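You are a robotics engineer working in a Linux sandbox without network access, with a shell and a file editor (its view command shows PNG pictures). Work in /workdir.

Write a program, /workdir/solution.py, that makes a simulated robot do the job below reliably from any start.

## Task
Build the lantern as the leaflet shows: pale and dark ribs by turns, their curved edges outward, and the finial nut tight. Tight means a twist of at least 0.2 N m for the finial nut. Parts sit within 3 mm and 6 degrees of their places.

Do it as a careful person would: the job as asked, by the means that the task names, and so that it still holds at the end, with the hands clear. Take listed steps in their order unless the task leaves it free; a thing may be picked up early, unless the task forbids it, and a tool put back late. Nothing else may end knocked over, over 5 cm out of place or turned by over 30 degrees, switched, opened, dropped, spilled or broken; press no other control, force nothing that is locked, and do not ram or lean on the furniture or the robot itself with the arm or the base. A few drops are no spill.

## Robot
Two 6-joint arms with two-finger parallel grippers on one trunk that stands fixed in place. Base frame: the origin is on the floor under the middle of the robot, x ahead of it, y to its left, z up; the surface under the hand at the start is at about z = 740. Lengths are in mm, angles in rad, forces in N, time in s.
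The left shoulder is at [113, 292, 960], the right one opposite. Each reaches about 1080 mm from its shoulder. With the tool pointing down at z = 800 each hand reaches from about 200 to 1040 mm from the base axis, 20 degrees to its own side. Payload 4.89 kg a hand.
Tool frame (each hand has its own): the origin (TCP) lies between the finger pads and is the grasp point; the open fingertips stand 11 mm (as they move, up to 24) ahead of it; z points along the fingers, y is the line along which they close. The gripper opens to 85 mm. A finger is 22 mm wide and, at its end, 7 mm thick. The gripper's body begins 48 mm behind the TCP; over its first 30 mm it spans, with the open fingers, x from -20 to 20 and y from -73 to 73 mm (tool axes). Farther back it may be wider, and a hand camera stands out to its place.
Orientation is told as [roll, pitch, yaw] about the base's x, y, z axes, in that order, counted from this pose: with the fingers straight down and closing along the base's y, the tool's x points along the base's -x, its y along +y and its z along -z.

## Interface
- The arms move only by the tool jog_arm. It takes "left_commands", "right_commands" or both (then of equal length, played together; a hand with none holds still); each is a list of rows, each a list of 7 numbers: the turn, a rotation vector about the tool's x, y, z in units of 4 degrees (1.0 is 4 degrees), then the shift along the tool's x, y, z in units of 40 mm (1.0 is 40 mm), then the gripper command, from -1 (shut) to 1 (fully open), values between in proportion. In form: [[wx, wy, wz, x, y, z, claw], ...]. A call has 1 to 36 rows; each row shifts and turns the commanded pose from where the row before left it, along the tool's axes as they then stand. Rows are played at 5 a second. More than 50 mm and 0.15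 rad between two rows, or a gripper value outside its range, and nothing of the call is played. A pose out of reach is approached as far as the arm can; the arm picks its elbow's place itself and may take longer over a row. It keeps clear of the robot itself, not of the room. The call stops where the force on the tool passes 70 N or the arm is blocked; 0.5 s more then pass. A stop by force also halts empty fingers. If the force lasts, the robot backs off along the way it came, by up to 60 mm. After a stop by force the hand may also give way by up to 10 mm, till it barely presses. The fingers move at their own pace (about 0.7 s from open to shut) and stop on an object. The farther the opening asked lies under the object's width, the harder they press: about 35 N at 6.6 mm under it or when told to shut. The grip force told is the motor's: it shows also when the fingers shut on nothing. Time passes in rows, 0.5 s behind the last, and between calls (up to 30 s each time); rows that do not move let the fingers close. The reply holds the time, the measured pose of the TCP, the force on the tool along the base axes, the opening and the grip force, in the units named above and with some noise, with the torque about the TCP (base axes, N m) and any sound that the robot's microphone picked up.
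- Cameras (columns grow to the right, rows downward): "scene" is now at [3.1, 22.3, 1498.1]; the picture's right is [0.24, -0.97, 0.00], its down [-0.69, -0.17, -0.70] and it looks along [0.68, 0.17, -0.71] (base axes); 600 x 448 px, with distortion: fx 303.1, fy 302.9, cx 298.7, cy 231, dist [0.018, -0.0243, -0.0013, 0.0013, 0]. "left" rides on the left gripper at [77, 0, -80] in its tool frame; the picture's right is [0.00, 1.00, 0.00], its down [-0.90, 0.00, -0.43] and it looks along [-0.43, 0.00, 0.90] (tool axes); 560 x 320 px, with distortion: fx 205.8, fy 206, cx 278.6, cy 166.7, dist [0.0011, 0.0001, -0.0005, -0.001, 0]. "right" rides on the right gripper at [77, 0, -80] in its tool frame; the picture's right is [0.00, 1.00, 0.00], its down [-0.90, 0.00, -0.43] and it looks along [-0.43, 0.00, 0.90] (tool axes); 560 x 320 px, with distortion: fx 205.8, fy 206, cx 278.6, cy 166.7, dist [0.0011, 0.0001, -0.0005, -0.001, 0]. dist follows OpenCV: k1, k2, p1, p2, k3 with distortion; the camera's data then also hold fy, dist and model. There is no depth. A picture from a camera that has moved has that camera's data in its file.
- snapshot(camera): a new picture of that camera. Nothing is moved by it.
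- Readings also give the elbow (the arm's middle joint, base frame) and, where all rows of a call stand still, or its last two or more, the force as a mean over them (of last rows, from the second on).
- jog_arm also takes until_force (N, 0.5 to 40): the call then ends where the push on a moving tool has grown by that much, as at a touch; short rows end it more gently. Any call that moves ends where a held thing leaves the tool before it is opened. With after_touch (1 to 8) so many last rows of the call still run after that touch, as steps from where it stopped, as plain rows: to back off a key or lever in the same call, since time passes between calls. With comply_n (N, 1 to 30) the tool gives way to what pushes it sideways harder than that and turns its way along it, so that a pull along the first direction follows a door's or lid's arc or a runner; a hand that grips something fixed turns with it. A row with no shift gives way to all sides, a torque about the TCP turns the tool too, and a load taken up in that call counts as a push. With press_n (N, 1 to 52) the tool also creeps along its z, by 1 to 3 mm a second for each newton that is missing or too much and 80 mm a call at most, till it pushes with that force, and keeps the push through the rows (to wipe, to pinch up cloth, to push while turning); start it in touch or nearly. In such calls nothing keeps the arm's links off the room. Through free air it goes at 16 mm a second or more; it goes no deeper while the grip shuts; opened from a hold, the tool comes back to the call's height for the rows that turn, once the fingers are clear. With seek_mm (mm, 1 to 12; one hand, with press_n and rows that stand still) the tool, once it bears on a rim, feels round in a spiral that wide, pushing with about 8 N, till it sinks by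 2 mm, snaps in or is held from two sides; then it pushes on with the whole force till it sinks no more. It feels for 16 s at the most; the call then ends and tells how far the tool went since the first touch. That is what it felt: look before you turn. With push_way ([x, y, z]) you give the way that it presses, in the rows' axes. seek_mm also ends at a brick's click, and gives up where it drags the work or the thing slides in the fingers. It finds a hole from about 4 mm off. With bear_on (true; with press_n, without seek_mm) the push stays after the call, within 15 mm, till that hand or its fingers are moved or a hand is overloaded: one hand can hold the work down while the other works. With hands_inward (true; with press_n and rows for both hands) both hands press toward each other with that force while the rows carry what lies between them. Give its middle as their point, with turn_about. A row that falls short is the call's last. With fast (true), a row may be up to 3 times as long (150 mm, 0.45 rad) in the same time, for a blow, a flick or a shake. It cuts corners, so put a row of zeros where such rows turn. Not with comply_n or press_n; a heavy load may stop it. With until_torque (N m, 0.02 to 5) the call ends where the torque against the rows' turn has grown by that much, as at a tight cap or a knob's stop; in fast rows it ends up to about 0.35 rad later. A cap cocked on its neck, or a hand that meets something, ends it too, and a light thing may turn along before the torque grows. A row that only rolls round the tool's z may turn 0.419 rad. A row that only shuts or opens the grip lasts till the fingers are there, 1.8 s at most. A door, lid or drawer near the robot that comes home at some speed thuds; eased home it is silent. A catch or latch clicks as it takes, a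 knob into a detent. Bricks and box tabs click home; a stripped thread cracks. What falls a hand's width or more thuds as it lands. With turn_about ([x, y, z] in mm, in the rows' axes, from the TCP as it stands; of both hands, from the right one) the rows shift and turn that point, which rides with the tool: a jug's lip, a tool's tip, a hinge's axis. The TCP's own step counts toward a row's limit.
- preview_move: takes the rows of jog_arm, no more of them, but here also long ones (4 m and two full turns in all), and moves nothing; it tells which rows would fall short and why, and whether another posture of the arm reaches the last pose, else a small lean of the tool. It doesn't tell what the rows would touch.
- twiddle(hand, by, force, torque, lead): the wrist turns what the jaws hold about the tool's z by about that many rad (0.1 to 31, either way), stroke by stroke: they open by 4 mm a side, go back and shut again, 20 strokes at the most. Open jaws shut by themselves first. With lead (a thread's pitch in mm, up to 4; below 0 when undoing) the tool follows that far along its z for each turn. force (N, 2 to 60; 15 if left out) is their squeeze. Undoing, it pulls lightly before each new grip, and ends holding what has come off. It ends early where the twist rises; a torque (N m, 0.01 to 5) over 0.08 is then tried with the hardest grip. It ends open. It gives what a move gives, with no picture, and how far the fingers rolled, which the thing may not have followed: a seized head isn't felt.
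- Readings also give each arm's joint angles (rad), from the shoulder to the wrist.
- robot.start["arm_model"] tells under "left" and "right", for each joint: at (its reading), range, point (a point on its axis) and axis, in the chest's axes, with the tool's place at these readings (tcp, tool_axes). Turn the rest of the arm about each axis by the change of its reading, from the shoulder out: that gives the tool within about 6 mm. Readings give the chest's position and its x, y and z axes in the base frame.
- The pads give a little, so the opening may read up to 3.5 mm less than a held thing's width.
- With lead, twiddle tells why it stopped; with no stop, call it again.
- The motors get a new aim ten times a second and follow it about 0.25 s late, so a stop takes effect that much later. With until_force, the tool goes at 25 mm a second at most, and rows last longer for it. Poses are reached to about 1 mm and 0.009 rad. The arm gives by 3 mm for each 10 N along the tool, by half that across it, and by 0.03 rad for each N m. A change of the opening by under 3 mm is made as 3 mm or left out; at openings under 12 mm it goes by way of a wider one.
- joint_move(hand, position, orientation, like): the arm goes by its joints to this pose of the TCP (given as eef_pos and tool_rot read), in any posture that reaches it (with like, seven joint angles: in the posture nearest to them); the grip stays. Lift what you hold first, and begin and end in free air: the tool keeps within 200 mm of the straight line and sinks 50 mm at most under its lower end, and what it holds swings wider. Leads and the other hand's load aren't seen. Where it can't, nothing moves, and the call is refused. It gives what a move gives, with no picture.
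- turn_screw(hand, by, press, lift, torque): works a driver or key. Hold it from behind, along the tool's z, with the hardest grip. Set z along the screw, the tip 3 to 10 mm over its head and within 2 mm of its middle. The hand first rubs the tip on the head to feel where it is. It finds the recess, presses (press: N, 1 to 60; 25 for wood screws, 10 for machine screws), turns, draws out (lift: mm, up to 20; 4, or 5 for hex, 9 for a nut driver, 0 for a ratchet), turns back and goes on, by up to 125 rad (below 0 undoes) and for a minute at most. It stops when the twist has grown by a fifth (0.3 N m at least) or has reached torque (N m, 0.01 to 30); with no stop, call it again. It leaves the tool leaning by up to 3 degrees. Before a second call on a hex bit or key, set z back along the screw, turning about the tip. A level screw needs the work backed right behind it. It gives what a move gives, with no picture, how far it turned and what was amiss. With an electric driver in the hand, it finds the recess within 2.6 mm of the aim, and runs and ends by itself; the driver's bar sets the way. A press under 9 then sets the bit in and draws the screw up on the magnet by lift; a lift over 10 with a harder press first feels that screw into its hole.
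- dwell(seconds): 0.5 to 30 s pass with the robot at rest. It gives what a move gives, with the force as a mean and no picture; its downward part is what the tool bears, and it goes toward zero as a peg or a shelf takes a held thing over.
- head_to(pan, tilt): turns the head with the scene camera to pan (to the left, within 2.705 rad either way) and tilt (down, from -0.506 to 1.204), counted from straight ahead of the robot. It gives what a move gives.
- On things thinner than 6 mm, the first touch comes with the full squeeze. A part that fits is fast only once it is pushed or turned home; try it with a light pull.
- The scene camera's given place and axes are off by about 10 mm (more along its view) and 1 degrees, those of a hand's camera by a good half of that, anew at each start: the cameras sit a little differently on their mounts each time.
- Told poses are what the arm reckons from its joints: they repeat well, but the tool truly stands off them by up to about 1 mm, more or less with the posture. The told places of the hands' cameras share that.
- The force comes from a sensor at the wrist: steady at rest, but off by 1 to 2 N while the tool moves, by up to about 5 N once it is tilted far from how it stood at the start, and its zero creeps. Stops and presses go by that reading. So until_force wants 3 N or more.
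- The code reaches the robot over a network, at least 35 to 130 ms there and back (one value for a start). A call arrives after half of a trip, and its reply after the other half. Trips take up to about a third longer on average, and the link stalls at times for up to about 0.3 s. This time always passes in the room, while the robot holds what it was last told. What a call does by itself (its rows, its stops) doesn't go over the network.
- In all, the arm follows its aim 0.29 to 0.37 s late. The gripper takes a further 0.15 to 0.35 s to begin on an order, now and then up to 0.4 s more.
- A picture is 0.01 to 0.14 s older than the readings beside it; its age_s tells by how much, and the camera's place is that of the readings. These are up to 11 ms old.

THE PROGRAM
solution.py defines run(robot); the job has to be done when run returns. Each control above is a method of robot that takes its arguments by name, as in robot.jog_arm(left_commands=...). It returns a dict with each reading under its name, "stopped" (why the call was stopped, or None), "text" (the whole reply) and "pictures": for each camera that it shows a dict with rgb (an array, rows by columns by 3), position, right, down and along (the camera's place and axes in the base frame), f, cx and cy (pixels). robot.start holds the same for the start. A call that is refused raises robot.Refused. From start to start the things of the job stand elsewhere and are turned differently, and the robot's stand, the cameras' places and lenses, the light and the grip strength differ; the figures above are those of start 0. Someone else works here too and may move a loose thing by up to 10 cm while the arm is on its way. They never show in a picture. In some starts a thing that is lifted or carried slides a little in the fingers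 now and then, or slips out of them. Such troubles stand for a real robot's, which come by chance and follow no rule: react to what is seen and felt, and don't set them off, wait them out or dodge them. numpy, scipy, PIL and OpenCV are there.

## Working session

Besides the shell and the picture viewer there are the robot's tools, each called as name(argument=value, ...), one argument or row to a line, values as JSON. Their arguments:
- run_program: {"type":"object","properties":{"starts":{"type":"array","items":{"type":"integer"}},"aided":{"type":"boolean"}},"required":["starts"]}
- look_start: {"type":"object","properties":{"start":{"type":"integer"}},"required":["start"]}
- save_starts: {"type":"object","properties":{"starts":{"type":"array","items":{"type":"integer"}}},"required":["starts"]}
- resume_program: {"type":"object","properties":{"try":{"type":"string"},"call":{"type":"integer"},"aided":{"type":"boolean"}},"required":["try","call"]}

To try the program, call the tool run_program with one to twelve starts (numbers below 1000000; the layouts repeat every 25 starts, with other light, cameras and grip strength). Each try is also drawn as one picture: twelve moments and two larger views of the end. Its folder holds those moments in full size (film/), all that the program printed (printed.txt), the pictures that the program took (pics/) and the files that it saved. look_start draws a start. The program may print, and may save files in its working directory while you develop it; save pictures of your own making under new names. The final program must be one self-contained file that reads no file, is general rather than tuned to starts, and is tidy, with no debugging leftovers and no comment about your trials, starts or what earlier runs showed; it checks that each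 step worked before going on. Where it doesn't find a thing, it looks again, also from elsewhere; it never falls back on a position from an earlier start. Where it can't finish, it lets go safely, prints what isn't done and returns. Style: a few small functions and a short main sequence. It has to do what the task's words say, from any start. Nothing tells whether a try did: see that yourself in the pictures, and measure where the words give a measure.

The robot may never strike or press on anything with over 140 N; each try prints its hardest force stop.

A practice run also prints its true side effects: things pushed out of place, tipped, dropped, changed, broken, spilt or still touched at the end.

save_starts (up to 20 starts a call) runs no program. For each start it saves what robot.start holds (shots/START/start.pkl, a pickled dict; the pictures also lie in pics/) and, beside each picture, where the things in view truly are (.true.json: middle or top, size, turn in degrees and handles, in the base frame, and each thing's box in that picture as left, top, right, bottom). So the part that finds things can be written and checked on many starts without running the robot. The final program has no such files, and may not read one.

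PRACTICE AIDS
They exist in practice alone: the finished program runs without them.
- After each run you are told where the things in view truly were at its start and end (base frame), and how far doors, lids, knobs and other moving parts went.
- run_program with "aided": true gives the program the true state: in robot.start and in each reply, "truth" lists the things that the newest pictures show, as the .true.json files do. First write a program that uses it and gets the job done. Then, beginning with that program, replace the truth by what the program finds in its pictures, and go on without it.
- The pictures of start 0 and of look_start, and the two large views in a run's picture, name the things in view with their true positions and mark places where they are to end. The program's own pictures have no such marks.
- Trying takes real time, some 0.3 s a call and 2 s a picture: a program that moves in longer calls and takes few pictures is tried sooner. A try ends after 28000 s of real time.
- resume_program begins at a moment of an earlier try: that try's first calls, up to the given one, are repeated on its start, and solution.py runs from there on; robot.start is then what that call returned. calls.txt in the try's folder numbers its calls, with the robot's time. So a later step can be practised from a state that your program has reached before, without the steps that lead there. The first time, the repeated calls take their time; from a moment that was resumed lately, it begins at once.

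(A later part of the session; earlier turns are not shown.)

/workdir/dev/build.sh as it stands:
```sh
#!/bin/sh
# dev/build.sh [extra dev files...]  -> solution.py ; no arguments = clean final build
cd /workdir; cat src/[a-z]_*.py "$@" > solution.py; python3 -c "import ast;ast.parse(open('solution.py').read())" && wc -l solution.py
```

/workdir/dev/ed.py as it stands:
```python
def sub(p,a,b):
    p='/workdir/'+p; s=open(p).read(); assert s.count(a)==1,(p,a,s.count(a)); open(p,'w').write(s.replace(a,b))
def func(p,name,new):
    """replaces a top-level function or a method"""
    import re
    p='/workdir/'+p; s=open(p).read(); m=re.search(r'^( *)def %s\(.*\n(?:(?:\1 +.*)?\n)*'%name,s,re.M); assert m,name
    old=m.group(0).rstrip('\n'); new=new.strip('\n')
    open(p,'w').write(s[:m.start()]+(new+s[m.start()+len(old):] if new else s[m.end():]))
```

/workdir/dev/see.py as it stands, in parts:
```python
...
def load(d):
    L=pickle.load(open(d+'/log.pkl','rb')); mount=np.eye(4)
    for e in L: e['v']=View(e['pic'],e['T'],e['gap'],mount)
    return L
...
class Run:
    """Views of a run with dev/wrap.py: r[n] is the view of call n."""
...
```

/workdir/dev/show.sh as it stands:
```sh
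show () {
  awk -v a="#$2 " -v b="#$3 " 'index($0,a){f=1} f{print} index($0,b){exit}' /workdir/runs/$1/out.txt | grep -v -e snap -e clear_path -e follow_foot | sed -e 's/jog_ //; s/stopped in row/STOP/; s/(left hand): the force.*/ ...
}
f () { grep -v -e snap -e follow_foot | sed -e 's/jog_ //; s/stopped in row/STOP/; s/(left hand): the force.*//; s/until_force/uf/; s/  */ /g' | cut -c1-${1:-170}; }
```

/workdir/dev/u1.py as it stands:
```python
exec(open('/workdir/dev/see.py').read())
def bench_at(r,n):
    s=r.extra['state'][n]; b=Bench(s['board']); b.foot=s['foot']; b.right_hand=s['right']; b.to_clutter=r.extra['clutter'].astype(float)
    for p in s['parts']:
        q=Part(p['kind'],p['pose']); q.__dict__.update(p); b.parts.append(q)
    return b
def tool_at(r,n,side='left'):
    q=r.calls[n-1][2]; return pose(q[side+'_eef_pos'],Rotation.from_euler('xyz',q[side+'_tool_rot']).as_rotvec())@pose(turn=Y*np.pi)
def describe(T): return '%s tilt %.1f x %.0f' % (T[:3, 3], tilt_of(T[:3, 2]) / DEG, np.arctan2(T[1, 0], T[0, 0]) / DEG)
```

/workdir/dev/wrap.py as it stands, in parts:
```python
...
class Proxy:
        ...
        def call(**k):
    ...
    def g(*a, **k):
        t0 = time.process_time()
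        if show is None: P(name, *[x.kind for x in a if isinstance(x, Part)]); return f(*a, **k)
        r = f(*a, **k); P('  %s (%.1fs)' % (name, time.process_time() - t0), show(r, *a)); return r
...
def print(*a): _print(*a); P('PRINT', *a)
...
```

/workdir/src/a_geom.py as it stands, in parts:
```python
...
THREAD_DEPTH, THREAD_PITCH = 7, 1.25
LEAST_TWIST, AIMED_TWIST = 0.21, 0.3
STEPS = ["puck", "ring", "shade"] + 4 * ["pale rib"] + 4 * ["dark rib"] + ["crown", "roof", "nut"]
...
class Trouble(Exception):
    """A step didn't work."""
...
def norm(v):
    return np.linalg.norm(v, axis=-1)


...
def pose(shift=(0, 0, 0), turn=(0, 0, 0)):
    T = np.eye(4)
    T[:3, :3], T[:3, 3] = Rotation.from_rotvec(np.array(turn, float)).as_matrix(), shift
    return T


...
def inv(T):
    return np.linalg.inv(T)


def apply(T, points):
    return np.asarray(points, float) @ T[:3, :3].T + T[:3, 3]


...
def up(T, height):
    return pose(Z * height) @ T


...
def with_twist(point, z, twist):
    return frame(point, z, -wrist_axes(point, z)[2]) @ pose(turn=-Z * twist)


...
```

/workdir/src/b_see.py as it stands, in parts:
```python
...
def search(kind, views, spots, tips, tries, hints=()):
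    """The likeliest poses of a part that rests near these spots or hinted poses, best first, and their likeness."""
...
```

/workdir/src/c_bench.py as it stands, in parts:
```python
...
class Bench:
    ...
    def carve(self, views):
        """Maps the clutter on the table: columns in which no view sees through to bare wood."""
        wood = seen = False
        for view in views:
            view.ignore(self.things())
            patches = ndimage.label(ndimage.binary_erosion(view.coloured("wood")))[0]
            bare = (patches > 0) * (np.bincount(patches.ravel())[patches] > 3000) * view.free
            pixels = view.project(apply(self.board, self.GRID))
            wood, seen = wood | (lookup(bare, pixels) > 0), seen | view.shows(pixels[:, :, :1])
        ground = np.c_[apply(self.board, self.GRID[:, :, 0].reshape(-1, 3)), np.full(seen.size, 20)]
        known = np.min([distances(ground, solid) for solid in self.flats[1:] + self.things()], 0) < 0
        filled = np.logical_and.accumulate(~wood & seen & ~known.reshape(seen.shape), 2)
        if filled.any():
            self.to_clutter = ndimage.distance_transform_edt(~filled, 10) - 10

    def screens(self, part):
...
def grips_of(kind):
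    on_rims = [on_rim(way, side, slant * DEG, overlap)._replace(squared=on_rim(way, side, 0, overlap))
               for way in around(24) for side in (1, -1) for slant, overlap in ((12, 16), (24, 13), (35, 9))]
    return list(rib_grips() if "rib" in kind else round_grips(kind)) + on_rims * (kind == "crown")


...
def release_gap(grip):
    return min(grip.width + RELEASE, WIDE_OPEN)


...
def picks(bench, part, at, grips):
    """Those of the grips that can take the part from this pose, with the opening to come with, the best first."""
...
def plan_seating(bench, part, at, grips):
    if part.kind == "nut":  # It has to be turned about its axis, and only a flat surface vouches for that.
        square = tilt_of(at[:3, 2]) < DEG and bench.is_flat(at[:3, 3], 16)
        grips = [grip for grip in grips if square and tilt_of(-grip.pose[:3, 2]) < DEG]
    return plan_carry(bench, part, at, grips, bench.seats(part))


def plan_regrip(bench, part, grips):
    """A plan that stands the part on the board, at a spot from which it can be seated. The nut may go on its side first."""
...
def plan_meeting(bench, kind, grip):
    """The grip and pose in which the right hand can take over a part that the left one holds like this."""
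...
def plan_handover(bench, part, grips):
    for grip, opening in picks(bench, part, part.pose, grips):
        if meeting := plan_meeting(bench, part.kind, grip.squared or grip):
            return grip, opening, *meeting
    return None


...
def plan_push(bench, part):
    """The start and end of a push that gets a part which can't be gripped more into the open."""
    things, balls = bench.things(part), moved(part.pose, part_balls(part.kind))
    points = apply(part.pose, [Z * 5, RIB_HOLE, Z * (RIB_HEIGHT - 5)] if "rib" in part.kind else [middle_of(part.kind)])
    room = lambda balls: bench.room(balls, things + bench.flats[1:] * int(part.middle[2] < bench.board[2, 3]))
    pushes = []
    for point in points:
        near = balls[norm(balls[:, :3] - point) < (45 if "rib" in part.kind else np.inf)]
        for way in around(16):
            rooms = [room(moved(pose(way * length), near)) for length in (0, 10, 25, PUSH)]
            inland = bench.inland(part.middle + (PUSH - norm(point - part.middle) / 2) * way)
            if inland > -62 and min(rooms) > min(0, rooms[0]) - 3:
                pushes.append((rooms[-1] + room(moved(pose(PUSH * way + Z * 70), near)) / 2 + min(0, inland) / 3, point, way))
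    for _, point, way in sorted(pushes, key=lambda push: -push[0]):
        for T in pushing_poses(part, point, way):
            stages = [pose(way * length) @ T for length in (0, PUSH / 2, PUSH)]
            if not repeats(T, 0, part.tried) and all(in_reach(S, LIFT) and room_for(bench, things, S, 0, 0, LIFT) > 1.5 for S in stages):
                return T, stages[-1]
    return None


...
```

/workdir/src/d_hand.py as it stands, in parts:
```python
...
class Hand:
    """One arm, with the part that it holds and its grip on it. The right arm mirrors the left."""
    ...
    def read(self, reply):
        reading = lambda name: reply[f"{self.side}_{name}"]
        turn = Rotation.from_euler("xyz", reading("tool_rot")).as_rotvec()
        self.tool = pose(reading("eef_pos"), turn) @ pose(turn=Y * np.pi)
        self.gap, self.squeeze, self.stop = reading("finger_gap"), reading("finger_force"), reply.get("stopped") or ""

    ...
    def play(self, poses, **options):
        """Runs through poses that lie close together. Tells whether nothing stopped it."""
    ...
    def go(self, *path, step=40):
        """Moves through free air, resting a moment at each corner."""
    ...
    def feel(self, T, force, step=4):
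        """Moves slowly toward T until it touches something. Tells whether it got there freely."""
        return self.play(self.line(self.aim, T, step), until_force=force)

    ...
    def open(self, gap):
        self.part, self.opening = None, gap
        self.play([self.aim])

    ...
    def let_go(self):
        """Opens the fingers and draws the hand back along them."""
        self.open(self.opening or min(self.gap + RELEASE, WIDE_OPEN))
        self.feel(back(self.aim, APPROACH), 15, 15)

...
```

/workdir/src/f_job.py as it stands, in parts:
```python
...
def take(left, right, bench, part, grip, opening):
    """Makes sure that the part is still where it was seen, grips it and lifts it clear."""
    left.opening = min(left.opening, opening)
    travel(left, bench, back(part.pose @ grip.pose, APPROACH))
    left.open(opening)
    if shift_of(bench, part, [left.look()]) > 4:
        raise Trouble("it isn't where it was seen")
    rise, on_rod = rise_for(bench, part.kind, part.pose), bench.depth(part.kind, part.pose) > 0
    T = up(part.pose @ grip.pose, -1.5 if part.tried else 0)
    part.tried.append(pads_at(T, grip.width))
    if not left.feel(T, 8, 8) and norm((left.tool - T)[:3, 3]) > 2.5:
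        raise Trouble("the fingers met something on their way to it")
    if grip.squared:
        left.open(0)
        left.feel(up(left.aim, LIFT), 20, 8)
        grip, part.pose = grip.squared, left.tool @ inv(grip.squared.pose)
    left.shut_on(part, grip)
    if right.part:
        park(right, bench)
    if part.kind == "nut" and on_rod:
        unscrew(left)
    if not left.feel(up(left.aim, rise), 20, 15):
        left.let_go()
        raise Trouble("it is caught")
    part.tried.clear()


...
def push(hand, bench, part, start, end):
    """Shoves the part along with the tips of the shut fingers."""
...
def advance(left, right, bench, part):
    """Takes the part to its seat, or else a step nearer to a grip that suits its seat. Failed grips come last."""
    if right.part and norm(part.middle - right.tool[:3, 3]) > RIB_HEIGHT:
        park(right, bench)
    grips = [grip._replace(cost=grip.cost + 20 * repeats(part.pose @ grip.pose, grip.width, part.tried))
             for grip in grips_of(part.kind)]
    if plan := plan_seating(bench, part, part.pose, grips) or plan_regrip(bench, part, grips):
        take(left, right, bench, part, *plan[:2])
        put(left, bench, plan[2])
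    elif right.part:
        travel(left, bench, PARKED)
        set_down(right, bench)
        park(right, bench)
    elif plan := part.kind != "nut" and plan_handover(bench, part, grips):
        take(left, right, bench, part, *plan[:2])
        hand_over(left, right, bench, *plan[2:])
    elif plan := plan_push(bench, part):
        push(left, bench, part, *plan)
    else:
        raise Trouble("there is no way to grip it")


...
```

```bash
cd /workdir && . dev/show.sh && n=$(grep -n "^mount nut" runs/027_start398/out.txt | cut -d: -f1); tail -n +$n runs/027_start398/out.txt | grep follow_foot | cut -c1-110 | head -9;  show 027_start398 360 425 170 | grep -v -e plan_ -e "look_closer"| head -75
```

```text
  follow_foot (0.1s) [728.6 360.1 776.2] tilt 0.0 x -135 board [728.9 360. ]
  follow_foot (0.0s) [728.6 360.1 776.2] tilt 0.0 x -135 board [728.9 360. ]
  follow_foot (0.1s) [728.6 360.1 776.2] tilt 0.0 x -135 board [728.9 360. ]
  follow_foot (0.0s) [728.6 360.1 776.2] tilt 0.0 x -135 board [728.9 360. ]
  follow_foot (0.0s) [728.6 360.1 776.2] tilt 0.0 x -135 board [728.9 360. ]
  follow_foot (0.0s) [728.6 360.1 776.2] tilt 0.0 x -135 board [728.9 360. ]
  follow_foot (0.0s) [728.6 360.1 776.2] tilt 0.0 x -135 board [728.9 360. ]
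  follow_foot (0.0s) [728.6 360.1 776.2] tilt 0.0 x -135 board [728.9 360. ]
  follow_foot (0.0s) [728.6 360.1 776.2] tilt 0.0 x -135 board [728.9 360. ]
 #360 t=1748 l 4 [ 722.2 363.7 1004.3] F [-0.4 -0.7 -0.1] gap 39.6 
 #361 t=1749 l 1 [ 722.3 363.7 1004.4] F [-0.4 -0.5 -0.4] gap 46.6 
 shift_of (0.0s) nut 0.7 edges 0.62 
 #363 t=1752 l 8 {'uf': 8} [727.1 361.5 944.4] F [ 0.4 -0.3 -0.7] gap 46.6 
 #364 t=1754 l 1 [726.4 360.3 944.6] F [-1.1 -2. -0.4] gap 26.3 
unscrew
 #365 t=1798 twid l 0 {'by': -31} [727.5 360.1 945.1] F [0.1 0.3 0. ] gap 40.3 fingers rolled: -4.73|strokes: 5|stopped: it turns too hard, or the strokes slip, at about 
 #366 t=1800 l 1 [727.4 360.1 945.1] F [-0.3 0.2 -0.2] gap 27.8 
 #367 t=1802 l 4 {'uf': 20} [727. 360. 989.9] F [ -0.4 0.4 -14.2] gap 27.8 
put
 #368 t=1804 l 29 [703.4 328.7 990.2] F [-0.2 0.4 -0.5] gap 0.0 STOP 7 (left hand): the held thing left the tool; the commanded pose is now the measu
PRINT The nut: it slipped out of the fingers.
recover nut
 #369 t=1806 l 1 [703.4 328.6 990.3] F [-0.1 0.4 -0.2] gap 14.1 
 #370 t=1809 l 5 {'uf': 15} [ 699.3 330.3 1050. ] F [-0.3 -0.2 -0.9] gap 14.1 
find nut
 #371 t=1810 l 4 [ 701.6 339.5 1088.2] F [ 0.3 -0.4 -1. ] gap 14.1 
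 #373 t=1813 l 10 [ 620.6 411. 1052.2] F [ 0.3 -1.1 0.6] gap 14.1 
 recognise (0.0s) nut 0.09 [705.1 328.3 910. ] tilt 4.4 x 177 
 seek_out (0.4s) nut 0.66 [727.1 362.3 936.3] tilt 107.0 x 14 
 #375 t=1817 l 11 [ 729.4 469.3 1062.2] F [ 1.1 -0.6 -1. ] gap 14.1 
 #377 t=1820 l 10 [ 772.6 394.3 1097.8] F [-0.3 -1.2 -1.5] gap 14.1 
 recognise (0.1s) nut 0.66 [729.1 351.8 921.7] tilt 0.0 x -134 
 #379 t=1823 l 14 [ 722.4 362.1 1099.5] F [ 0.1 0.1 -0.2] gap 14.1 
 #381 t=1826 l 10 [ 626.1 410.8 1063.4] F [ 0.7 -1. 1.3] gap 14.1 
 recognise (0.1s) nut 0.70 [729.5 351.9 922.1] tilt 0.0 x -138 
take nut
 #383 t=1833 l 18 [ 729.7 351.3 1007.6] F [-0.7 -0.5 0. ] gap 14.1 
 #384 t=1834 l 1 [ 729.7 351.4 1007.6] F [-1.1 -0.4 0.1] gap 46.6 
 shift_of (0.0s) nut 0.6 edges 0.63 
 #386 t=1837 l 8 {'uf': 8} [729.9 351.4 947.8] F [ 0.1 -0.6 0.5] gap 46.6 
 #387 t=1839 l 1 [729.5 351.7 947.8] F [-0.9 0.1 0.6] gap 26.3 
unscrew
 #388 t=1880 twid l 0 {'by': -31} [723.9 357.9 949.3] F [ 0.5 0.1 -1.1] gap 40.3 fingers rolled: -2.426|strokes: 5|stopped: it turns too hard, or the strokes slip, at abo
 #389 t=1881 l 1 [724.2 357.6 949.5] F [ 1.7 -0.9 0.3] gap 26.6 
 #390 t=1882 l 4 {'uf': 20} [724.3 357.7 975.1] F [-0.7 0.9 -1.3] gap 0.0 STOP 3 (left hand): the held thing left the tool; the commanded pose is now the measu
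PRINT The nut: it slipped out of the fingers.
recover nut
 #391 t=1884 l 1 [724.3 357.7 975.2] F [-0.7 0.6 -1.3] gap 14.1 
 #392 t=1887 l 5 {'uf': 15} [ 723.1 358.1 1034.8] F [-0.2 0.3 -0.9] gap 14.1 
find nut
 #393 t=1888 l 4 [ 715.9 348.5 1100.2] F [-0.4 -0.7 0.1] gap 14.1 
 #395 t=1891 l 10 [ 609.1 327.1 1063.9] F [-0.2 -1. 2.1] gap 14.1 
 recognise (0.1s) nut 0.66 [728.1 360.9 919. ] tilt 0.0 x -135 
 #397 t=1895 l 14 [ 684.2 403.9 1095.3] F [ 0.6 -0.1 0. ] gap 14.1 
 #399 t=1899 l 16 [ 736.5 370. 1096.2] F [ 0. 0.4 -1.3] gap 14.1 
 recognise (0.1s) nut 0.70 [728.6 360.1 918.2] tilt 0.0 x -135 
take nut
 #401 t=1906 l 18 [ 722.8 363.3 1004.2] F [0.5 0.3 0.2] gap 14.1 
 #402 t=1908 l 1 [ 723.1 362.4 1004.1] F [ 0.4 -0.1 0.1] gap 46.6 
 shift_of (0.0s) nut 0.1 edges 0.65 
 #404 t=1911 l 8 {'uf': 8} [727.5 359.9 942.6] F [-0.5 -0.1 0.2] gap 46.6 
 #405 t=1913 l 1 [727.7 360.4 942.7] F [0.3 2.1 0.2] gap 27.4 
unscrew
 #406 t=1951 twid l 0 {'by': -31} [726.9 361.1 943.2] F [-0.3 -0.3 0. ] gap 41.1 fingers rolled: -3.718|strokes: 5|stopped: it turns too hard, or the strokes slip, at abo
 #407 t=1952 l 1 [726.9 361.1 943.2] F [-0.2 -0.5 0.2] gap 26.6 
 #408 t=1954 l 4 {'uf': 20} [726.6 361.3 987.9] F [ 0. -0.9 -14.7] gap 26.6 
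put
 #409 t=1958 l 14 [629.1 218.7 944.1] F [-3.4 -1.1 -4.3] gap 26.3 stops so far: 1, the hardest at 104 N|STOP 12 
PRINT The nut: the left hand was held up.
recover nut
set_down
 #410 t=1959 l 6 {'uf': 20} [630.2 219.1 969.3] F [-0.2 -0.4 -0.2] gap 0.0 stops so far: 1, the hardest at 104 N|STOP 3 (left hand): the held thing left the tool; the com
PRINT The nut: it slipped out of the fingers.
recover nut
 #411 t=1960 l 1 [630.2 219.1 969.4] F [ 0.1 0. -0.3] gap 14.1 stops so far: 1, the hardest at 104 N
 #412 t=1963 l 4 {'uf': 15} [ 622.4 217.1 1028.5] F [ 0.4 0.5 -0.2] gap 14.1 stops so far: 1, the hardest at 104 N
find nut
 #413 t=1965 l 4 [619.4 216. 932.5] F [-1.5 -1.1 5.7] gap 14.1 stops so far: 1, the hardest at 104 N
 #415 t=1968 l 10 [547.3 136. 894.8] F [ 0.1 -1. 1.9] gap 14.1 stops so far: 1, the hardest at 104 N
 recognise (0.0s) nut 0.06 [632.2 219.6 753. ] tilt 3.0 x -89 
 seek_out (0.4s) nut 0.42 [674.8 306.3 902.7] tilt 103.1 x -167 
 #417 t=1971 l 10 [ 669. 306.1 1065.8] F [-0.4 -1. 0.6] gap 14.1 stops so far: 1, the hardest at 104 N
 #419 t=1974 l 12 [ 703.2 203.4 1029.9] F [-1.3 -0.4 0. ] gap 14.1 stops so far: 1, the hardest at 104 N
 recognise (0.0s) nut 0.05 [674.8 306.3 902.7] tilt 103.1 x -167 
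```

```bash
cd /workdir && cat > dev/z3.py <<'E'
import re,glob
for d in sorted(glob.glob('/workdir/runs/02[567]_start*')):
    L=[l for l in open(d+'/out.txt') if ' twid ' in l]
    out=[]
    for l in L[:7]:
        z=re.search(r"\} \[ *[\d.]+ +[\d.]+ +([\d.]+)",l)[1]; r=re.search(r'rolled: (-?[\d.]+)\|strokes: (\d+)',l)
        out.append('%s/%.1f/%s%s'%(z[1:],float(r[1]),r[2],'*' if 'rose to' in l else '!' if 'slip' in l else '?' if 'stopped' in l else ''))
    print(d[-3:],' '.join(out))
E
python3 dev/z3.py
```

```text
369 51.4/18.2/7 48.8/15.7/6 49./3.9/4*
370 50.5/18.2/7 46.7/15.7/6 46.3/4.0/4*
371 49.8/18.7/7 46.7/15.7/6 46.4/3.5/4*
372 52./18.0/7 49.1/15.7/6 48.3/4.0/4*
373 53.4/18.0/7 50.4/15.7/6 49.8/4.0/4*
374 50.9/18.3/7 47.8/15.7/6 47.1/4.0/4*
375 51.8/18.2/7 49.1/15.7/6 47.6/10.4/7 46.9/6.3/9*
376 52.6/18.3/7 50.1/15.7/6 49.6/4.0/4*
377 50.5/18.2/7 47.9/15.7/6 47.4/4.8/4! 45.9/16.4/6 45.7/5.6/6! 50.6/-12.0/8 53.7/-12.6/5
378 52.2/18.2/7 49.5/15.7/6 48.3/4.1/4*
379 52.1/18.2/7 49.6/15.7/6 49.6/4.1/4*
380 51.8/18.3/7 49.5/15.7/6 49.3/4.0/4*
381 51.6/18.2/7 47.8/15.7/6 47.5/4.0/4*
382 50.6/18.2/7 47.1/15.7/6 46.6/4.0/4*
383 51.1/18.0/7 49./15.7/6 48.3/4.4/4*
384 
385 50.8/18.2/7 47./15.7/6 46.9/4.1/4*
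386 52.9/18.0/7 50.1/15.7/6 49./4.6/4*
387 
388 51.4/18.0/7 49./15.7/6 48.3/4.5/4*
389 50.8/18.2/7 48.5/15.7/6 48.6/4.0/4*
390 50.8/18.2/7 47.6/15.7/6 48./4.5/5*
391 50.9/18.7/7 47./15.7/6 46.7/3.7/4*
392 51.4/18.3/7 49.4/15.7/6 48.7/4.1/4*
393 51.8/18.3/7 49.1/15.7/6 48.6/4.0/4*
394 49.3/18.2/7 46.5/15.5/6 46.5/4.1/4*
395 49.4/18.3/7 45.7/15.7/6 44.9/4.0/4*
396 51./18.3/7 47./15.7/6 46.1/4.0/4*
397 49.9/18.7/7 47.5/15.7/6 47.2/3.6/4*
398 51.4/18.5/7 47.9/15.7/6 46.7/11.4/6 45.6/13.6/5 42.2/15.9/6 39.8/11.7/6 48.2/-7.3/8
399 51.8/18.2/7 50.3/15.7/6 49.8/4.0/4*
400 52.7/18.7/7 49.4/15.7/6 49.4/3.6/4*
401 48.9/18.3/7 46.3/15.7/6 45.5/4.3/4*
402 50.9/18.3/7 48.2/15.7/6 47.8/4.0/4*
403 50.8/18.2/7 48.7/15.7/6 48.2/4.1/4*
404 52.3/18.2/7 48.8/15.7/6 48.7/4.0/4*
```

```bash
cd /workdir
cat > dev/z4.py <<'E'
import pickle,glob,sys,numpy as np
for d in sorted(glob.glob('/workdir/runs/02[567]_start*')):
    s,C,E=pickle.load(open(d+'/log.pkl','rb'))
    f=[q['left_finger_force'] for n,k,q in C if isinstance(q,dict) and 'left_finger_force' in q and 25<q['left_finger_gap']<28]
    tw=[(i,q) for i,(n,k,q) in enumerate(C) if n=='twiddle']
    if tw: print(d[-3:],'force %.0f'%max(f),'j6 before %.2f'%C[tw[0][0]-1][2]['left_joint angles'][-1],'after',[round(q['left_joint angles'][-1],2) for i,q in tw[:3]],(tw[2][1]['stopped'] or '')[:70])
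E
python3 dev/z4.py | awk 'NR<=9 || /398/ || /40[0-4]/'
cat > dev/t9.py <<'E'


def run(robot):
    h = Hand(robot, "left"); last = {}
    class R:
        Refused = robot.Refused
        def __getattr__(s, n):
            def c(**k):
                r = getattr(robot, n)(**k); last['r'] = r; return r
            return c
    h.robot = R()
    def show(tag):
        r = last['r']; print(tag, 't %.0f' % r['t'], 'z %.1f' % r['left_eef_pos'][2], 'j6 %.2f' % r['left_joint angles'][-1], 'M', r['left_moment'], 'F', r['left_contact_force'], 'gap', r['left_finger_gap'], r['left_finger_force'], r['stopped'],
              [l for l in r['text'].split('\n') if l.startswith(('fingers', 'strokes'))])
    h.call("twiddle", hand="left", by=31, force=15, lead=1.25); show('tw')
    h.opening = 0; h.play([h.aim]); h.play([h.aim] * 3); show('shut')
    for k in range(12):
        h.play([h.aim @ pose(turn=Z * 0.06)]); show('roll')
    h.play([h.aim] * 3); show('hold')
    for tq in (0.22, 0.25, 0.3):
        h.open(40); h.play([h.aim @ pose(turn=-Z * 0.12 * k) for k in range(1, 7)] + [h.aim @ pose(turn=-Z * 0.72)] * 2); show('open')
        h.opening = 0; h.play([h.aim]); h.play([h.aim] * 3); show('shut')
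        h.play([h.aim @ pose(turn=Z * 0.04 * k) for k in range(1, 19)], until_torque=tq); show('until %.2f' % tq)
        h.play([h.aim] * 3); show('hold')
    h.open(40)
E
dev/build.sh dev/t9.py
```

```text
369 force 41 j6 before -0.27 after [-2.71, -2.72, 0.24] the twist at the wrist rose to the torque asked for
370 force 35 j6 before -0.27 after [-2.7, -2.7, 0.32] the twist at the wrist rose to the torque asked for
371 force 43 j6 before 0.27 after [-2.7, -2.69, -0.22] the twist at the wrist rose to the torque asked for
372 force 32 j6 before -0.37 after [-2.62, -2.62, -0.01] the twist at the wrist rose to the torque asked for
373 force 43 j6 before -0.37 after [-2.64, -2.64, 0.21] the twist at the wrist rose to the torque asked for
374 force 36 j6 before -0.03 after [-2.66, -2.65, 0.26] the twist at the wrist rose to the torque asked for
375 force 26 j6 before -0.28 after [-2.71, -2.71, -0.54] 
376 force 43 j6 before -0.00 after [-2.63, -2.62, 0.5] the twist at the wrist rose to the torque asked for
377 force 24 j6 before -0.27 after [-2.71, -2.71, -1.91] it turns too hard, or the strokes slip, at about 0.26 N m
398 force 23 j6 before 0.15 after [-2.65, -2.65, -1.52] 
400 force 30 j6 before 0.27 after [-2.7, -2.69, -0.36] the twist at the wrist rose to the torque asked for
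401 force 31 j6 before 0.02 after [-2.6, -2.58, 0.13] the twist at the wrist rose to the torque asked for
402 force 26 j6 before 0.01 after [-2.59, -2.58, 0.46] the twist at the wrist rose to the torque asked for
403 force 28 j6 before -0.28 after [-2.72, -2.71, 0.14] the twist at the wrist rose to the torque asked for
404 force 27 j6 before -0.28 after [-2.71, -2.72, 0.01] the twist at the wrist rose to the torque asked for
1688 solution.py
```

resume_program(
  try="027_start398",
  call=292,
)

```text
start 398: the program ran to its end; ended at 807 s after 35 calls; force stops 0; side effects: none; picture: runs/028_start398/film.png
truly, at the start (base frame, mm): battery puck middle [827.0, 436.0, 758.0], turned -64.0 degrees; lamp ring middle [487.0, 252.0, 756.0], turned 56.0 degrees; tube shade middle [880.0, 293.0, 799.0], turned -12.0 degrees; pale rib middle [879.0, 575.0, 813.0], turned 45.0 degrees; dark rib middle [549.0, 174.0, 813.0], turned -135.0 degrees; pale rib middle [584.0, 139.0, 813.0], turned -135.0 degrees; dark rib middle [915.0, 540.0, 813.0], turned 45.0 degrees; pale rib middle [985.0, 469.0, 813.0], turned 45.0 degrees; dark rib middle [514.0, 210.0, 813.0], turned -135.0 degrees; pale rib middle [620.0, 104.0, 813.0], turned -135.0 degrees; dark rib middle [950.0, 505.0, 813.0], turned 45.0 degrees; slotted crown middle [783.0, 150.0, 758.0], turned 174.0 degrees; lantern roof middle [1034.0, 423.0, 761.0], turned -54.0 degrees; finial nut middle [614.0, 284.0, 762.0], turned -75.0 degrees; address label middle [525.0, -37.0, 815.0], turned -135.0 degrees; label feeder middle [559.0, -71.0, 777.0], turned -135.0 degrees
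truly, at the end (base frame, mm): battery puck middle [728.0, 360.0, 784.0], turned -66.0 degrees; lamp ring middle [729.0, 361.0, 799.0], turned -64.0 degrees; tube shade middle [729.0, 360.0, 825.0], turned -31.0 degrees; pale rib middle [728.0, 414.0, 823.0], turned 90.0 degrees; dark rib middle [690.0, 323.0, 823.0], turned -135.0 degrees; pale rib middle [728.0, 307.0, 823.0], turned -90.0 degrees; dark rib middle [766.0, 323.0, 823.0], turned -45.0 degrees; pale rib middle [782.0, 361.0, 823.0], turned 0.0 degrees; dark rib middle [690.0, 399.0, 823.0], turned 135.0 degrees; pale rib middle [675.0, 361.0, 823.0], turned 180.0 degrees; dark rib middle [766.0, 398.0, 823.0], turned 45.0 degrees; slotted crown middle [728.0, 361.0, 886.0], turned -135.0 degrees; lantern roof middle [728.0, 361.0, 907.0], turned -39.0 degrees; finial nut middle [728.0, 361.0, 930.0], turned -77.0 degrees; lantern foot middle [728.0, 361.0, 840.0], turned -135.0 degrees; lantern kit board middle [753.0, 336.0, 753.0], turned -135.0 degrees
47.3 j6 -0.50 M [0.02, -0.05, 0.15] F [-0.4, -0.1, -0.4] gap 26.6 22.5 None []
roll t 763 z 947.3 j6 -0.55 M [0.05, 0.06, 0.11] F [0.3, -0.3, 0.0] gap 26.6 22.8 None []
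roll t 764 z 947.3 j6 -0.62 M [-0.01, 0.02, 0.11] F [0.1, 0.1, -0.4] gap 26.6 22.3 None []
roll t 765 z 947.3 j6 -0.68 M [0.02, -0.02, 0.16] F [-0.2, -0.1, -0.7] gap 26.3 22.5 None []
roll t 766 z 947.3 j6 -0.74 M [0.06, -0.1, 0.21] F [-0.9, -0.4, 0.0] gap 26.3 23.1 None []
roll t 767 z 947.2 j6 -0.79 M [-0.01, 0.05, 0.22] F [0.3, -0.1, 0.2] gap 26.6 22.8 None []
roll t 768 z 947.2 j6 -0.85 M [-0.07, -0.13, 0.23] F [-0.9, 0.6, 0.0] gap 26.6 23.4 None []
roll t 768 z 947.2 j6 -0.92 M [-0.06, -0.06, 0.19] F [-0.5, 0.3, 0.2] gap 26.6 23.0 None []
roll t 769 z 947.2 j6 -0.97 M [0.04, -0.04, 0.16] F [-0.5, -0.2, 0.0] gap 26.6 23.2 None []
roll t 770 z 947.2 j6 -1.03 M [0.07, 0.03, 0.13] F [0.0, -0.4, -0.4] gap 26.6 22.4 None []
roll t 771 z 947.2 j6 -1.10 M [-0.07, -0.08, 0.07] F [-0.7, 0.6, -0.8] gap 26.6 22.9 None []
roll t 772 z 947.2 j6 -1.16 M [0.09, -0.02, 0.11] F [-0.3, -0.6, -0.1] gap 26.3 23.2 None []
hold t 773 z 947.2 j6 -1.16 M [0.09, 0.02, 0.08] F [-0.2, -0.1, 0.1] gap 26.3 23.0 None []
open t 777 z 947.2 j6 -0.44 M [0.05, -0.05, 0.03] F [-0.5, -0.2, -0.3] gap 40.0 0.0 None []
shut t 779 z 947.2 j6 -0.44 M [0.13, -0.09, 0.06] F [-0.6, 0.8, 0.0] gap 26.6 22.7 None []
until 0.22 t 781 z 947.2 j6 -0.51 M [0.03, -0.13, 0.02] F [-0.8, 0.0, -0.9] gap 26.6 22.6 stopped in row 3 (left hand): the torque grew by the amount asked; the commanded pose is now the measured one []
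hold t 782 z 947.2 j6 -0.50 M [-0.04, -0.13, 0.03] F [-1.0, -0.3, -0.6] gap 26.6 23.1 None []
open t 786 z 947.2 j6 0.21 M [-0.02, -0.02, 0.03] F [-0.3, 0.3, 0.4] gap 40.0 0.0 None []
shut t 788 z 947.2 j6 0.21 M [0.14, -0.03, 0.02] F [-0.6, 0.4, 0.6] gap 26.6 22.8 None []
until 0.25 t 792 z 947.2 j6 -0.10 M [-0.06, 0.05, 0.0] F [0.3, 0.5, -0.5] gap 26.6 22.5 stopped in row 9 (left hand): the torque grew by the amount asked; the commanded pose is now the measured one []
hold t 793 z 947.2 j6 -0.10 M [-0.1, 0.04, 0.06] F [0.0, 0.8, -0.1] gap 26.6 22.5 None []
open t 797 z 947.1 j6 0.62 M [0.01, -0.07, 0.02] F [-0.5, 0.1, 0.4] gap 40.0 0.0 None []
shut t 799 z 947.2 j6 0.62 M [0.14, -0.01, 0.03] F [-0.4, 0.0, 0.3] gap 26.6 22.6 None []
until 0.30 t 805 z 947.0 j6 -0.09 M [-0.08, -0.07, 0.21] F [-0.7, 0.7, 0.6] gap 26.3 22.2 None []
hold t 806 z 947.0 j6 -0.09 M [-0.07, -0.11, 0.16] F [-0.9, -0.1, 0.5] gap 26.3 23.0 None []
```

```bash
cd /workdir && head -5 runs/028_start398/printed.txt | cut -c1-250; cat > dev/z5.py <<'E'
import pickle,glob,sys,numpy as np
s,C,E=pickle.load(open('/workdir/runs/026_start385/log.pkl','rb'))
for n,k,q in C[::-1]:
    if n=='snapshot':
        for t in q['truth']:
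            if 'nut' in t['name']: print(t)
        break
for n,k,q in C:
    if n=='twiddle': last=q
print([ (k,v) for k,v in last.items() if not k.startswith(('right','left_j','chest','head','pictures','text','truth'))])
E
python3 dev/z5.py | cut -c1-900
```

```text
tw t 759 z 947.3 j6 -0.44 M [0.05, 0.01, 0.02] F [0.0, -0.2, -0.4] gap 41.1 0.0 it turns too hard, or the strokes slip, at about 0.28 N m ['fingers rolled: 3.735', 'strokes: 5']
shut t 762 z 947.3 j6 -0.44 M [0.03, 0.0, 0.02] F [0.0, -0.2, -0.2] gap 26.6 22.5 None []
roll t 762 z 947.3 j6 -0.50 M [0.02, -0.05, 0.15] F [-0.4, -0.1, -0.4] gap 26.6 22.5 None []
roll t 763 z 947.3 j6 -0.55 M [0.05, 0.06, 0.11] F [0.3, -0.3, 0.0] gap 26.6 22.8 None []
roll t 764 z 947.3 j6 -0.62 M [-0.01, 0.02, 0.11] F [0.1, 0.1, -0.4] gap 26.6 22.3 None []
{'name': 'finial nut', 'centre': [728.0, 290.0, 930.0], 'size': [27.0, 27.0, 24.0], 'yaw': -92.0, 'tilt': 0, 'foot_top_z': [918.0, 942.0]}
[('stopped', 'the twist at the wrist rose to the torque asked for'), ('t', 1136.2), ('left_eef_pos', [726.6, 289.6, 946.9]), ('left_tool_rot', [-0.005, -0.007, 0.272]), ('left_contact_force', [-0.9, 0.4, 0.5]), ('left_mean force', [-0.61, 0.37, 0.36]), ('left_moment', [-0.04, -0.16, 0.03]), ('left_finger_gap', 40.0), ('left_finger_force', 0.1), ('left_elbow', [260.0, 414.0, 1335.0]), ('stops so far', 1), ('fingers rolled', 4.067), ('strokes', 4)]
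```

```bash
cd /workdir && rm -rf src_v23 && cp -r src src_v23 && cat dev/ed.py && cat > dev/e30.py <<'E'
from ed import *
func('../src/f_job.py','tighten','''def resists(hand):
    """Tries the nut with the hardest grip, and tells whether the wrist felt that it is tight."""
    opening = hand.opening
    hand.go(with_twist(hand.aim[:3, 3], -Z, 0))
    hand.open(0)
    hand.play([hand.aim @ pose(turn=Z * turn) for turn in np.linspace(0, 1.4, 36)], until_torque=LEAST_TWIST)
    tight = "torque grew" in hand.stop
    hand.open(opening)
    return tight


def tighten(hand, seat):
    """Screws the nut down to the twist aimed at, or as far as the pads can if that is tight enough."""
    nut, hand.part, hand.opening = hand.part, None, release_gap(hand.grip)
    for _ in range(6):
        hand.call("twiddle", hand=hand.side, by=31, force=15, torque=AIMED_TWIST, lead=THREAD_PITCH)
        if "rose to the torque" in hand.stop or resists(hand):
            nut.pose, nut.tight = seat, True
            return
    raise Trouble("it doesn't draw tight")
''')
sub('../src/a_geom.py','import re\n','')
sub('../src/a_geom.py','LEAST_TWIST, AIMED_TWIST = 0.21, 0.3','LEAST_TWIST, AIMED_TWIST = 0.23, 0.3')
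sub('../src/f_job.py','''    if not left.feel(up(left.aim, rise), 20, 15):
        left.let_go()''','''    if not left.feel(up(left.aim, rise), 7 if part.kind == "nut" else 20, 15):  # A caught nut would lift the lantern.
        left.let_go()''')
sub('../src/c_bench.py','''            self.to_clutter = ndimage.distance_transform_edt(~filled, 10) - 10
''','''            outside, inside = (ndimage.distance_transform_edt(cells, 10) for cells in (~filled, filled))
            self.to_clutter = outside - np.maximum(inside, 10)

    def trim_clutter(self, part):
        """The map errs on the safe side, so it gives way a little round a part that the fingers can't get at."""
        self.to_clutter += 12 * (norm(self.GRID - apply(self.to_grid, part.middle)) < 130)
''')
sub('../src/f_job.py','''    else:
        raise Trouble("there is no way to grip it")''','''    else:
        bench.trim_clutter(part)
        raise Trouble("there is no way to grip it")''')
E
cd dev && python3 e30.py && cd .. && cat > dev/z6.py <<'E'
exec(open('/workdir/dev/u1.py').read())
r=Run('026_start387')
n=sorted(r.extra['state'])[-1]
b=bench_at(r,n); filled=b.to_clutter<=-9
b.to_clutter=ndimage.distance_transform_edt(~filled,10)-np.maximum(ndimage.distance_transform_edt(filled,10),10)
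p=[q for q in b.parts if q.kind=='shade'][0]
for k in range(7):
    t0=time.time(); g=grips_of('shade')
    for name,f in (('seat',lambda:plan_seating(b,p,p.pose,g)),('regrip',lambda:plan_regrip(b,p,g)),('hand',lambda:plan_handover(b,p,g)),('push',lambda:plan_push(b,p))):
        plan=f()
        if plan:
            T=plan[0] if name=='push' else p.pose@plan[0].pose
            T=inv(b.board)@T
            print(k,name,T[:3,3],'z',T[:3,2],'y',T[:3,1], (inv(b.board)@plan[1])[:3,3] if name=='push' else plan[1],'%.0fs'%(time.time()-t0))
    print(k,'done'); b.trim_clutter(p)
E
python3 dev/z6.py
```

```text
def sub(p,a,b):
    p='/workdir/'+p; s=open(p).read(); assert s.count(a)==1,(p,a,s.count(a)); open(p,'w').write(s.replace(a,b))
def func(p,name,new):
    """replaces a top-level function or a method"""
    import re
    p='/workdir/'+p; s=open(p).read(); m=re.search(r'^( *)def %s\(.*\n(?:(?:\1 +.*)?\n)*'%name,s,re.M); assert m,name
    old=m.group(0).rstrip('\n'); new=new.strip('\n')
    open(p,'w').write(s[:m.start()]+(new+s[m.start()+len(old):] if new else s[m.end():]))Traceback (most recent call last):
  File "/workdir/dev/e30.py", line 2, in <module>
    func('../src/f_job.py','tighten','''def resists(hand):
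    ~~~~^^^^^^^^^^^^^^^^^^^^^^^^^^^^^^^^^^^^^^^^^^^^^^^^^^
        """Tries the nut with the hardest grip, and tells whether the wrist felt that it is tight."""
        ^^^^^^^^^^^^^^^^^^^^^^^^^^^^^^^^^^^^^^^^^^^^^^^^^^^^^^^^^^^^^^^^^^^^^^^^^^^^^^^^^^^^^^^^^^^^^
    ...<17 lines>...
        raise Trouble("it doesn't draw tight")
        ^^^^^^^^^^^^^^^^^^^^^^^^^^^^^^^^^^^^^^
    ''')
    ^^^^
  File "/workdir/dev/ed.py", line 6, in func
    p='/workdir/'+p; s=open(p).read(); m=re.search(r'^( *)def %s\(.*\n(?:(?:\1 +.*)?\n)*'%name,s,re.M); assert m,name
                       ~~~~^^^
FileNotFoundError: [Errno 2] No such file or directory: '/workdir/../src/f_job.py'
python3.13: can't open file '/workdir/dev/dev/z6.py': [Errno 2] No such file or directory
```

```bash
cd /workdir && sed -i "s#'\.\./src/#'src/#" dev/e30.py && (cd dev && python3 e30.py) && diff -rq src src_v23; cat > dev/z6.py <<'E'
exec(open('/workdir/dev/u1.py').read())
r=Run('026_start387')
n=sorted(r.extra['state'])[-1]
b=bench_at(r,n); filled=b.to_clutter<=-9
b.to_clutter=ndimage.distance_transform_edt(~filled,10)-np.maximum(ndimage.distance_transform_edt(filled,10),10)
p=[q for q in b.parts if q.kind=='shade'][0]
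for k in range(7):
    t0=time.time(); g=grips_of('shade')
    for name,f in (('seat',lambda:plan_seating(b,p,p.pose,g)),('regrip',lambda:plan_regrip(b,p,g)),('hand',lambda:plan_handover(b,p,g)),('push',lambda:plan_push(b,p))):
        plan=f()
        if plan:
            T=plan[0] if name=='push' else p.pose@plan[0].pose
            T=inv(b.board)@T
            print(k,name,T[:3,3],'z',T[:3,2],'y',T[:3,1], (inv(b.board)@plan[1])[:3,3] if name=='push' else plan[1],'%.0fs'%(time.time()-t0))
    print(k,'done'); b.trim_clutter(p)
E
python3 dev/z6.py
```

```text
Files src/a_geom.py and src_v23/a_geom.py differ
Files src/c_bench.py and src_v23/c_bench.py differ
Files src/f_job.py and src_v23/f_job.py differ
0 done
1 done
2 push [-70.65 269.35  44.02] z [ 0.15  0.55 -0.82] y [-0.97  0.26 -0.  ] [-15.65 269.36  44.02] 3s
2 done
3 push [-70.65 269.35  44.02] z [ 0.15  0.55 -0.82] y [-0.97  0.26 -0.  ] [-15.65 269.36  44.02] 3s
3 done
4 push [-70.65 269.35  44.02] z [ 0.15  0.55 -0.82] y [-0.97  0.26 -0.  ] [-15.65 269.36  44.02] 3s
4 done
5 push [-70.65 269.35  44.02] z [ 0.15  0.55 -0.82] y [-0.97  0.26 -0.  ] [-15.65 269.36  44.02] 3s
5 done
6 push [-70.65 269.35  44.02] z [ 0.15  0.55 -0.82] y [-0.97  0.26 -0.  ] [-15.65 269.36  44.02] 3s
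6 done
```

```bash
cd /workdir && cat > dev/z7.py <<'E'
exec(open('/workdir/dev/u1.py').read())
r=Run('026_start387')
n=sorted(r.extra['state'])[-1]
b=bench_at(r,n); filled=b.to_clutter<=-9
b.to_clutter=ndimage.distance_transform_edt(~filled,10)-np.maximum(ndimage.distance_transform_edt(filled,10),10)
p=[q for q in b.parts if q.kind=='shade'][0]
for k in range(6):
    L=list(picks(b,p,p.pose,grips_of('shade')))
    print(k,len(L),[((inv(b.board)@p.pose@g.pose)[:3,2].round(2).tolist(),o,plan_meeting(b,'shade',g) is not None) for g,o in L[:4]])
    b.trim_clutter(p)
b.to_clutter[:]=999
L=list(picks(b,p,p.pose,grips_of('shade')))
print(len(L),sorted(set(tuple((inv(b.board)@p.pose@g.pose)[:3,2].round(1).tolist()) for g,o in L)))
print(plan_seating(b,p,p.pose,grips_of('shade')) is not None, plan_regrip(b,p,grips_of('shade')) is not None)
E
python3 dev/z7.py | cut -c1-700
```

```text
0 0 []
1 0 []
2 0 []
3 0 []
4 0 []
5 0 []
16 [(-0.8, -0.1, -0.6), (-0.8, 0.1, -0.6), (-0.7, -0.1, -0.7), (-0.7, 0.1, -0.7), (-0.6, -0.1, -0.7), (-0.6, 0.1, -0.8), (0.0, 0.3, -1.0)]
True True
```

```bash
cd /workdir && cat > dev/e31.py <<'E'
from ed import *
sub('src/c_bench.py','''        """The map errs on the safe side, so it gives way a little round a part that the fingers can't get at."""
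        self.to_clutter += 12 * (norm(self.GRID - apply(self.to_grid, part.middle)) < 130)
''','''        """The map errs on the safe side, so it gives way a little over a part that the fingers can't get at."""
        self.to_clutter += 12 * (norm((self.GRID - apply(self.to_grid, part.middle))[..., :2]) < 130)
''')
sub('src/f_job.py','''    elif plan := plan_push(bench, part):
        push(left, bench, part, *plan)
    else:
        bench.trim_clutter(part)
        raise Trouble("there is no way to grip it")''','''    else:
        bench.trim_clutter(part)
        push(left, bench, part, *plan_push(bench, part))''')
sub('src/c_bench.py','''                return T, stages[-1]
    return None''','''                return T, stages[-1]
    raise Trouble("there is no way to grip it")''')
E
(cd dev && python3 e31.py); python3 dev/z7.py | cut -c1-300 | head -6; grep -n "^mount shade" -A2 runs/026_start387/out.txt | head -3; . dev/show.sh; show 026_start387 60 75 150 | head -12; grep -n "no way" -B6 runs/026_start387/out.txt | head -8 | cut -c1-140
```

```text
0 0 []
1 0 []
2 0 []
3 0 []
4 0 []
5 0 []
130:mount shade
131-find shade
132-  clear_path (0.0s) [677.  49. 917.]
 #60 t=142 l 1 [730.9 291.5 821.9] F [-0.9 0.2 -1.6] gap 55.6 
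 #61 t=145 l 5 {'uf': 15} [759.6 299.4 873.6] F [-1.1 0.3 -1.1] gap 55.6 
find ring
 #62 t=152 l 28 [612.5 259.5 927.1] F [ 0.5 -1. 1.9] gap 55.6 
 #64 t=155 l 11 [ 739.7 293.9 1011.6] F [-0.4 0.6 -0.7] gap 55.6 
 recognise (0.1s) ring 0.77 [727.2 290.5 792.6] tilt 0.0 x 104 ERR [-0.8 0.5 -0.4] true tilt 0 yaw 33.0
mount shade
find shade
 #66 t=158 l 11 [675. 48.9 915.6] F [ 0.7 -1.1 1.2] gap 55.6 
 #68 t=162 l 10 [782.7 55.8 952.9] F [-0.5 0.7 -1.3] gap 55.6 
 recognise (0.0s) shade 0.71 [796.2 47.3 835.8] tilt 180.0 x 7 ERR [-0.8 0.3 -2.2] true tilt 0 yaw -140.0
 plan_seating (0.1s) lean 150 width 59 open 79 at [794.5 48. 829.8] tilt 150.0 x 157
525-  look_closer (0.6s) shade [963.6 123.7 767.7] tilt 90.0 x -47 ERR [-1.1  1.1 -1.3] true tilt 90 yaw -47.0
526-  plan_seating (0.2s) None
527-  plan_seating (0.1s) lean 30 width 59 open 79 at [896.1  61.1 769.3] tilt 118.2 x 73
528-  plan_regrip (0.3s) None
529-  plan_handover (0.2s) None
530-  plan_push (4.6s) None
531:PRINT The shade: there is no way to grip it.
--
```

```bash
cd /workdir && sed -i 's/self.to_clutter += 12 \*/self.to_clutter += 20 */' src/c_bench.py && sed -n 519,524p runs/026_start387/out.txt | cut -c1-100; tail -3 runs/026_start387/calls.txt | cut -c1-100; grep -n -m3 -E "^ *(25[0-9]|26[0-9])" runs/026_start387/calls.txt | cut -c1-120; printf '\n\nSTEPS = STEPS[:3]\n' > dev/three.py; dev/build.sh dev/wrap.py dev/three.py
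```

```text
    #224 t=484 jog_ l 12  [927.2 210.5 896.7] F [1.1 0.  0. ] gap 0.0 
    #225 snap
  clear_path (0.0s) [868. 193. 897.]
    #226 t=487 jog_ l 9  [867.2 193.9 896.9] F [ 2.1 -0.4  0.7] gap 0.0 
    #227 snap
  recognise (0.4s) shade 0.47 [963.6 123.7 767.7] tilt 90.0 x -47 ERR [-1.1  1.1 -1.3] true tilt 90 
337 716.7 s jog_arm
338 716.8 s snapshot
339 724.9 s jog_arm
250:250 539.2 s jog_arm
251:251 540.6 s jog_arm
252:252 540.7 s snapshot
1754 solution.py
```

```bash
cd /workdir && sed -n 225,229p runs/026_start387/calls.txt
```

```text
225 484.4 s jog_arm
226 484.5 s snapshot
227 487.1 s jog_arm
228 487.2 s snapshot
229 494.6 s jog_arm
```

resume_program(
  try="026_start387",
  call=227,
  aided=true,
)

```text
start 387: the program ran to its end; ended at 1560 s after 435 calls; force stops 0; side effects: none; picture: runs/029_start387/film.png
truly, at the start (base frame, mm): battery puck middle [986.0, 494.0, 758.0], turned 92.0 degrees; lamp ring middle [835.0, 343.0, 756.0], turned -43.0 degrees; tube shade middle [797.0, 47.0, 789.0], turned -140.0 degrees; pale rib middle [879.0, 505.0, 813.0], turned 45.0 degrees; dark rib middle [549.0, 104.0, 813.0], turned -135.0 degrees; pale rib middle [584.0, 68.0, 813.0], turned -135.0 degrees; dark rib middle [915.0, 469.0, 813.0], turned 45.0 degrees; pale rib middle [985.0, 398.0, 813.0], turned 45.0 degrees; dark rib middle [514.0, 139.0, 813.0], turned -135.0 degrees; pale rib middle [620.0, 33.0, 813.0], turned -135.0 degrees; dark rib middle [950.0, 434.0, 813.0], turned 45.0 degrees; slotted crown middle [709.0, 133.0, 760.0], turned -135.0 degrees; lantern roof middle [926.0, 310.0, 761.0], turned 28.0 degrees; finial nut middle [598.0, 239.0, 762.0], turned -17.0 degrees; address label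 middle [525.0, -108.0, 815.0], turned -135.0 degrees; label feeder middle [559.0, -142.0, 777.0], turned -135.0 degrees
truly, at the end (base frame, mm): tube shade middle [728.0, 289.0, 825.0], turned 165.0 degrees; pale rib middle [879.0, 505.0, 813.0], turned 45.0 degrees; dark rib middle [549.0, 104.0, 813.0], turned -135.0 degrees; pale rib middle [585.0, 68.0, 813.0], turned -135.0 degrees; dark rib middle [915.0, 469.0, 813.0], turned 45.0 degrees; pale rib middle [985.0, 399.0, 813.0], turned 45.0 degrees; dark rib middle [514.0, 139.0, 813.0], turned -135.0 degrees; pale rib middle [620.0, 33.0, 813.0], turned -135.0 degrees; dark rib middle [950.0, 434.0, 813.0], turned 45.0 degrees; slotted crown middle [709.0, 133.0, 760.0], turned -135.0 degrees; lantern roof middle [926.0, 310.0, 761.0], turned 28.0 degrees; finial nut middle [598.0, 239.0, 762.0], turned -17.0 degrees; lantern foot middle [729.0, 289.0, 840.0], turned -135.0 degrees; lantern kit board middle [753.0, 265.0, 753.0], turned -135.0 degrees; address label middle [525.0, -108.0, 815.0], turned -135.0 degrees; label feeder middle [559.0, -142.0, 777.0], turned -135.0 degrees
The puck: there is no way to grip it.
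The puck: it is not to be seen.
The ring: there is no way to grip it.
The ring: there is no way to grip it.
The ring: the left hand was held up.
The lantern is built and its nut is tight.
t 1560.4 calls 435
```

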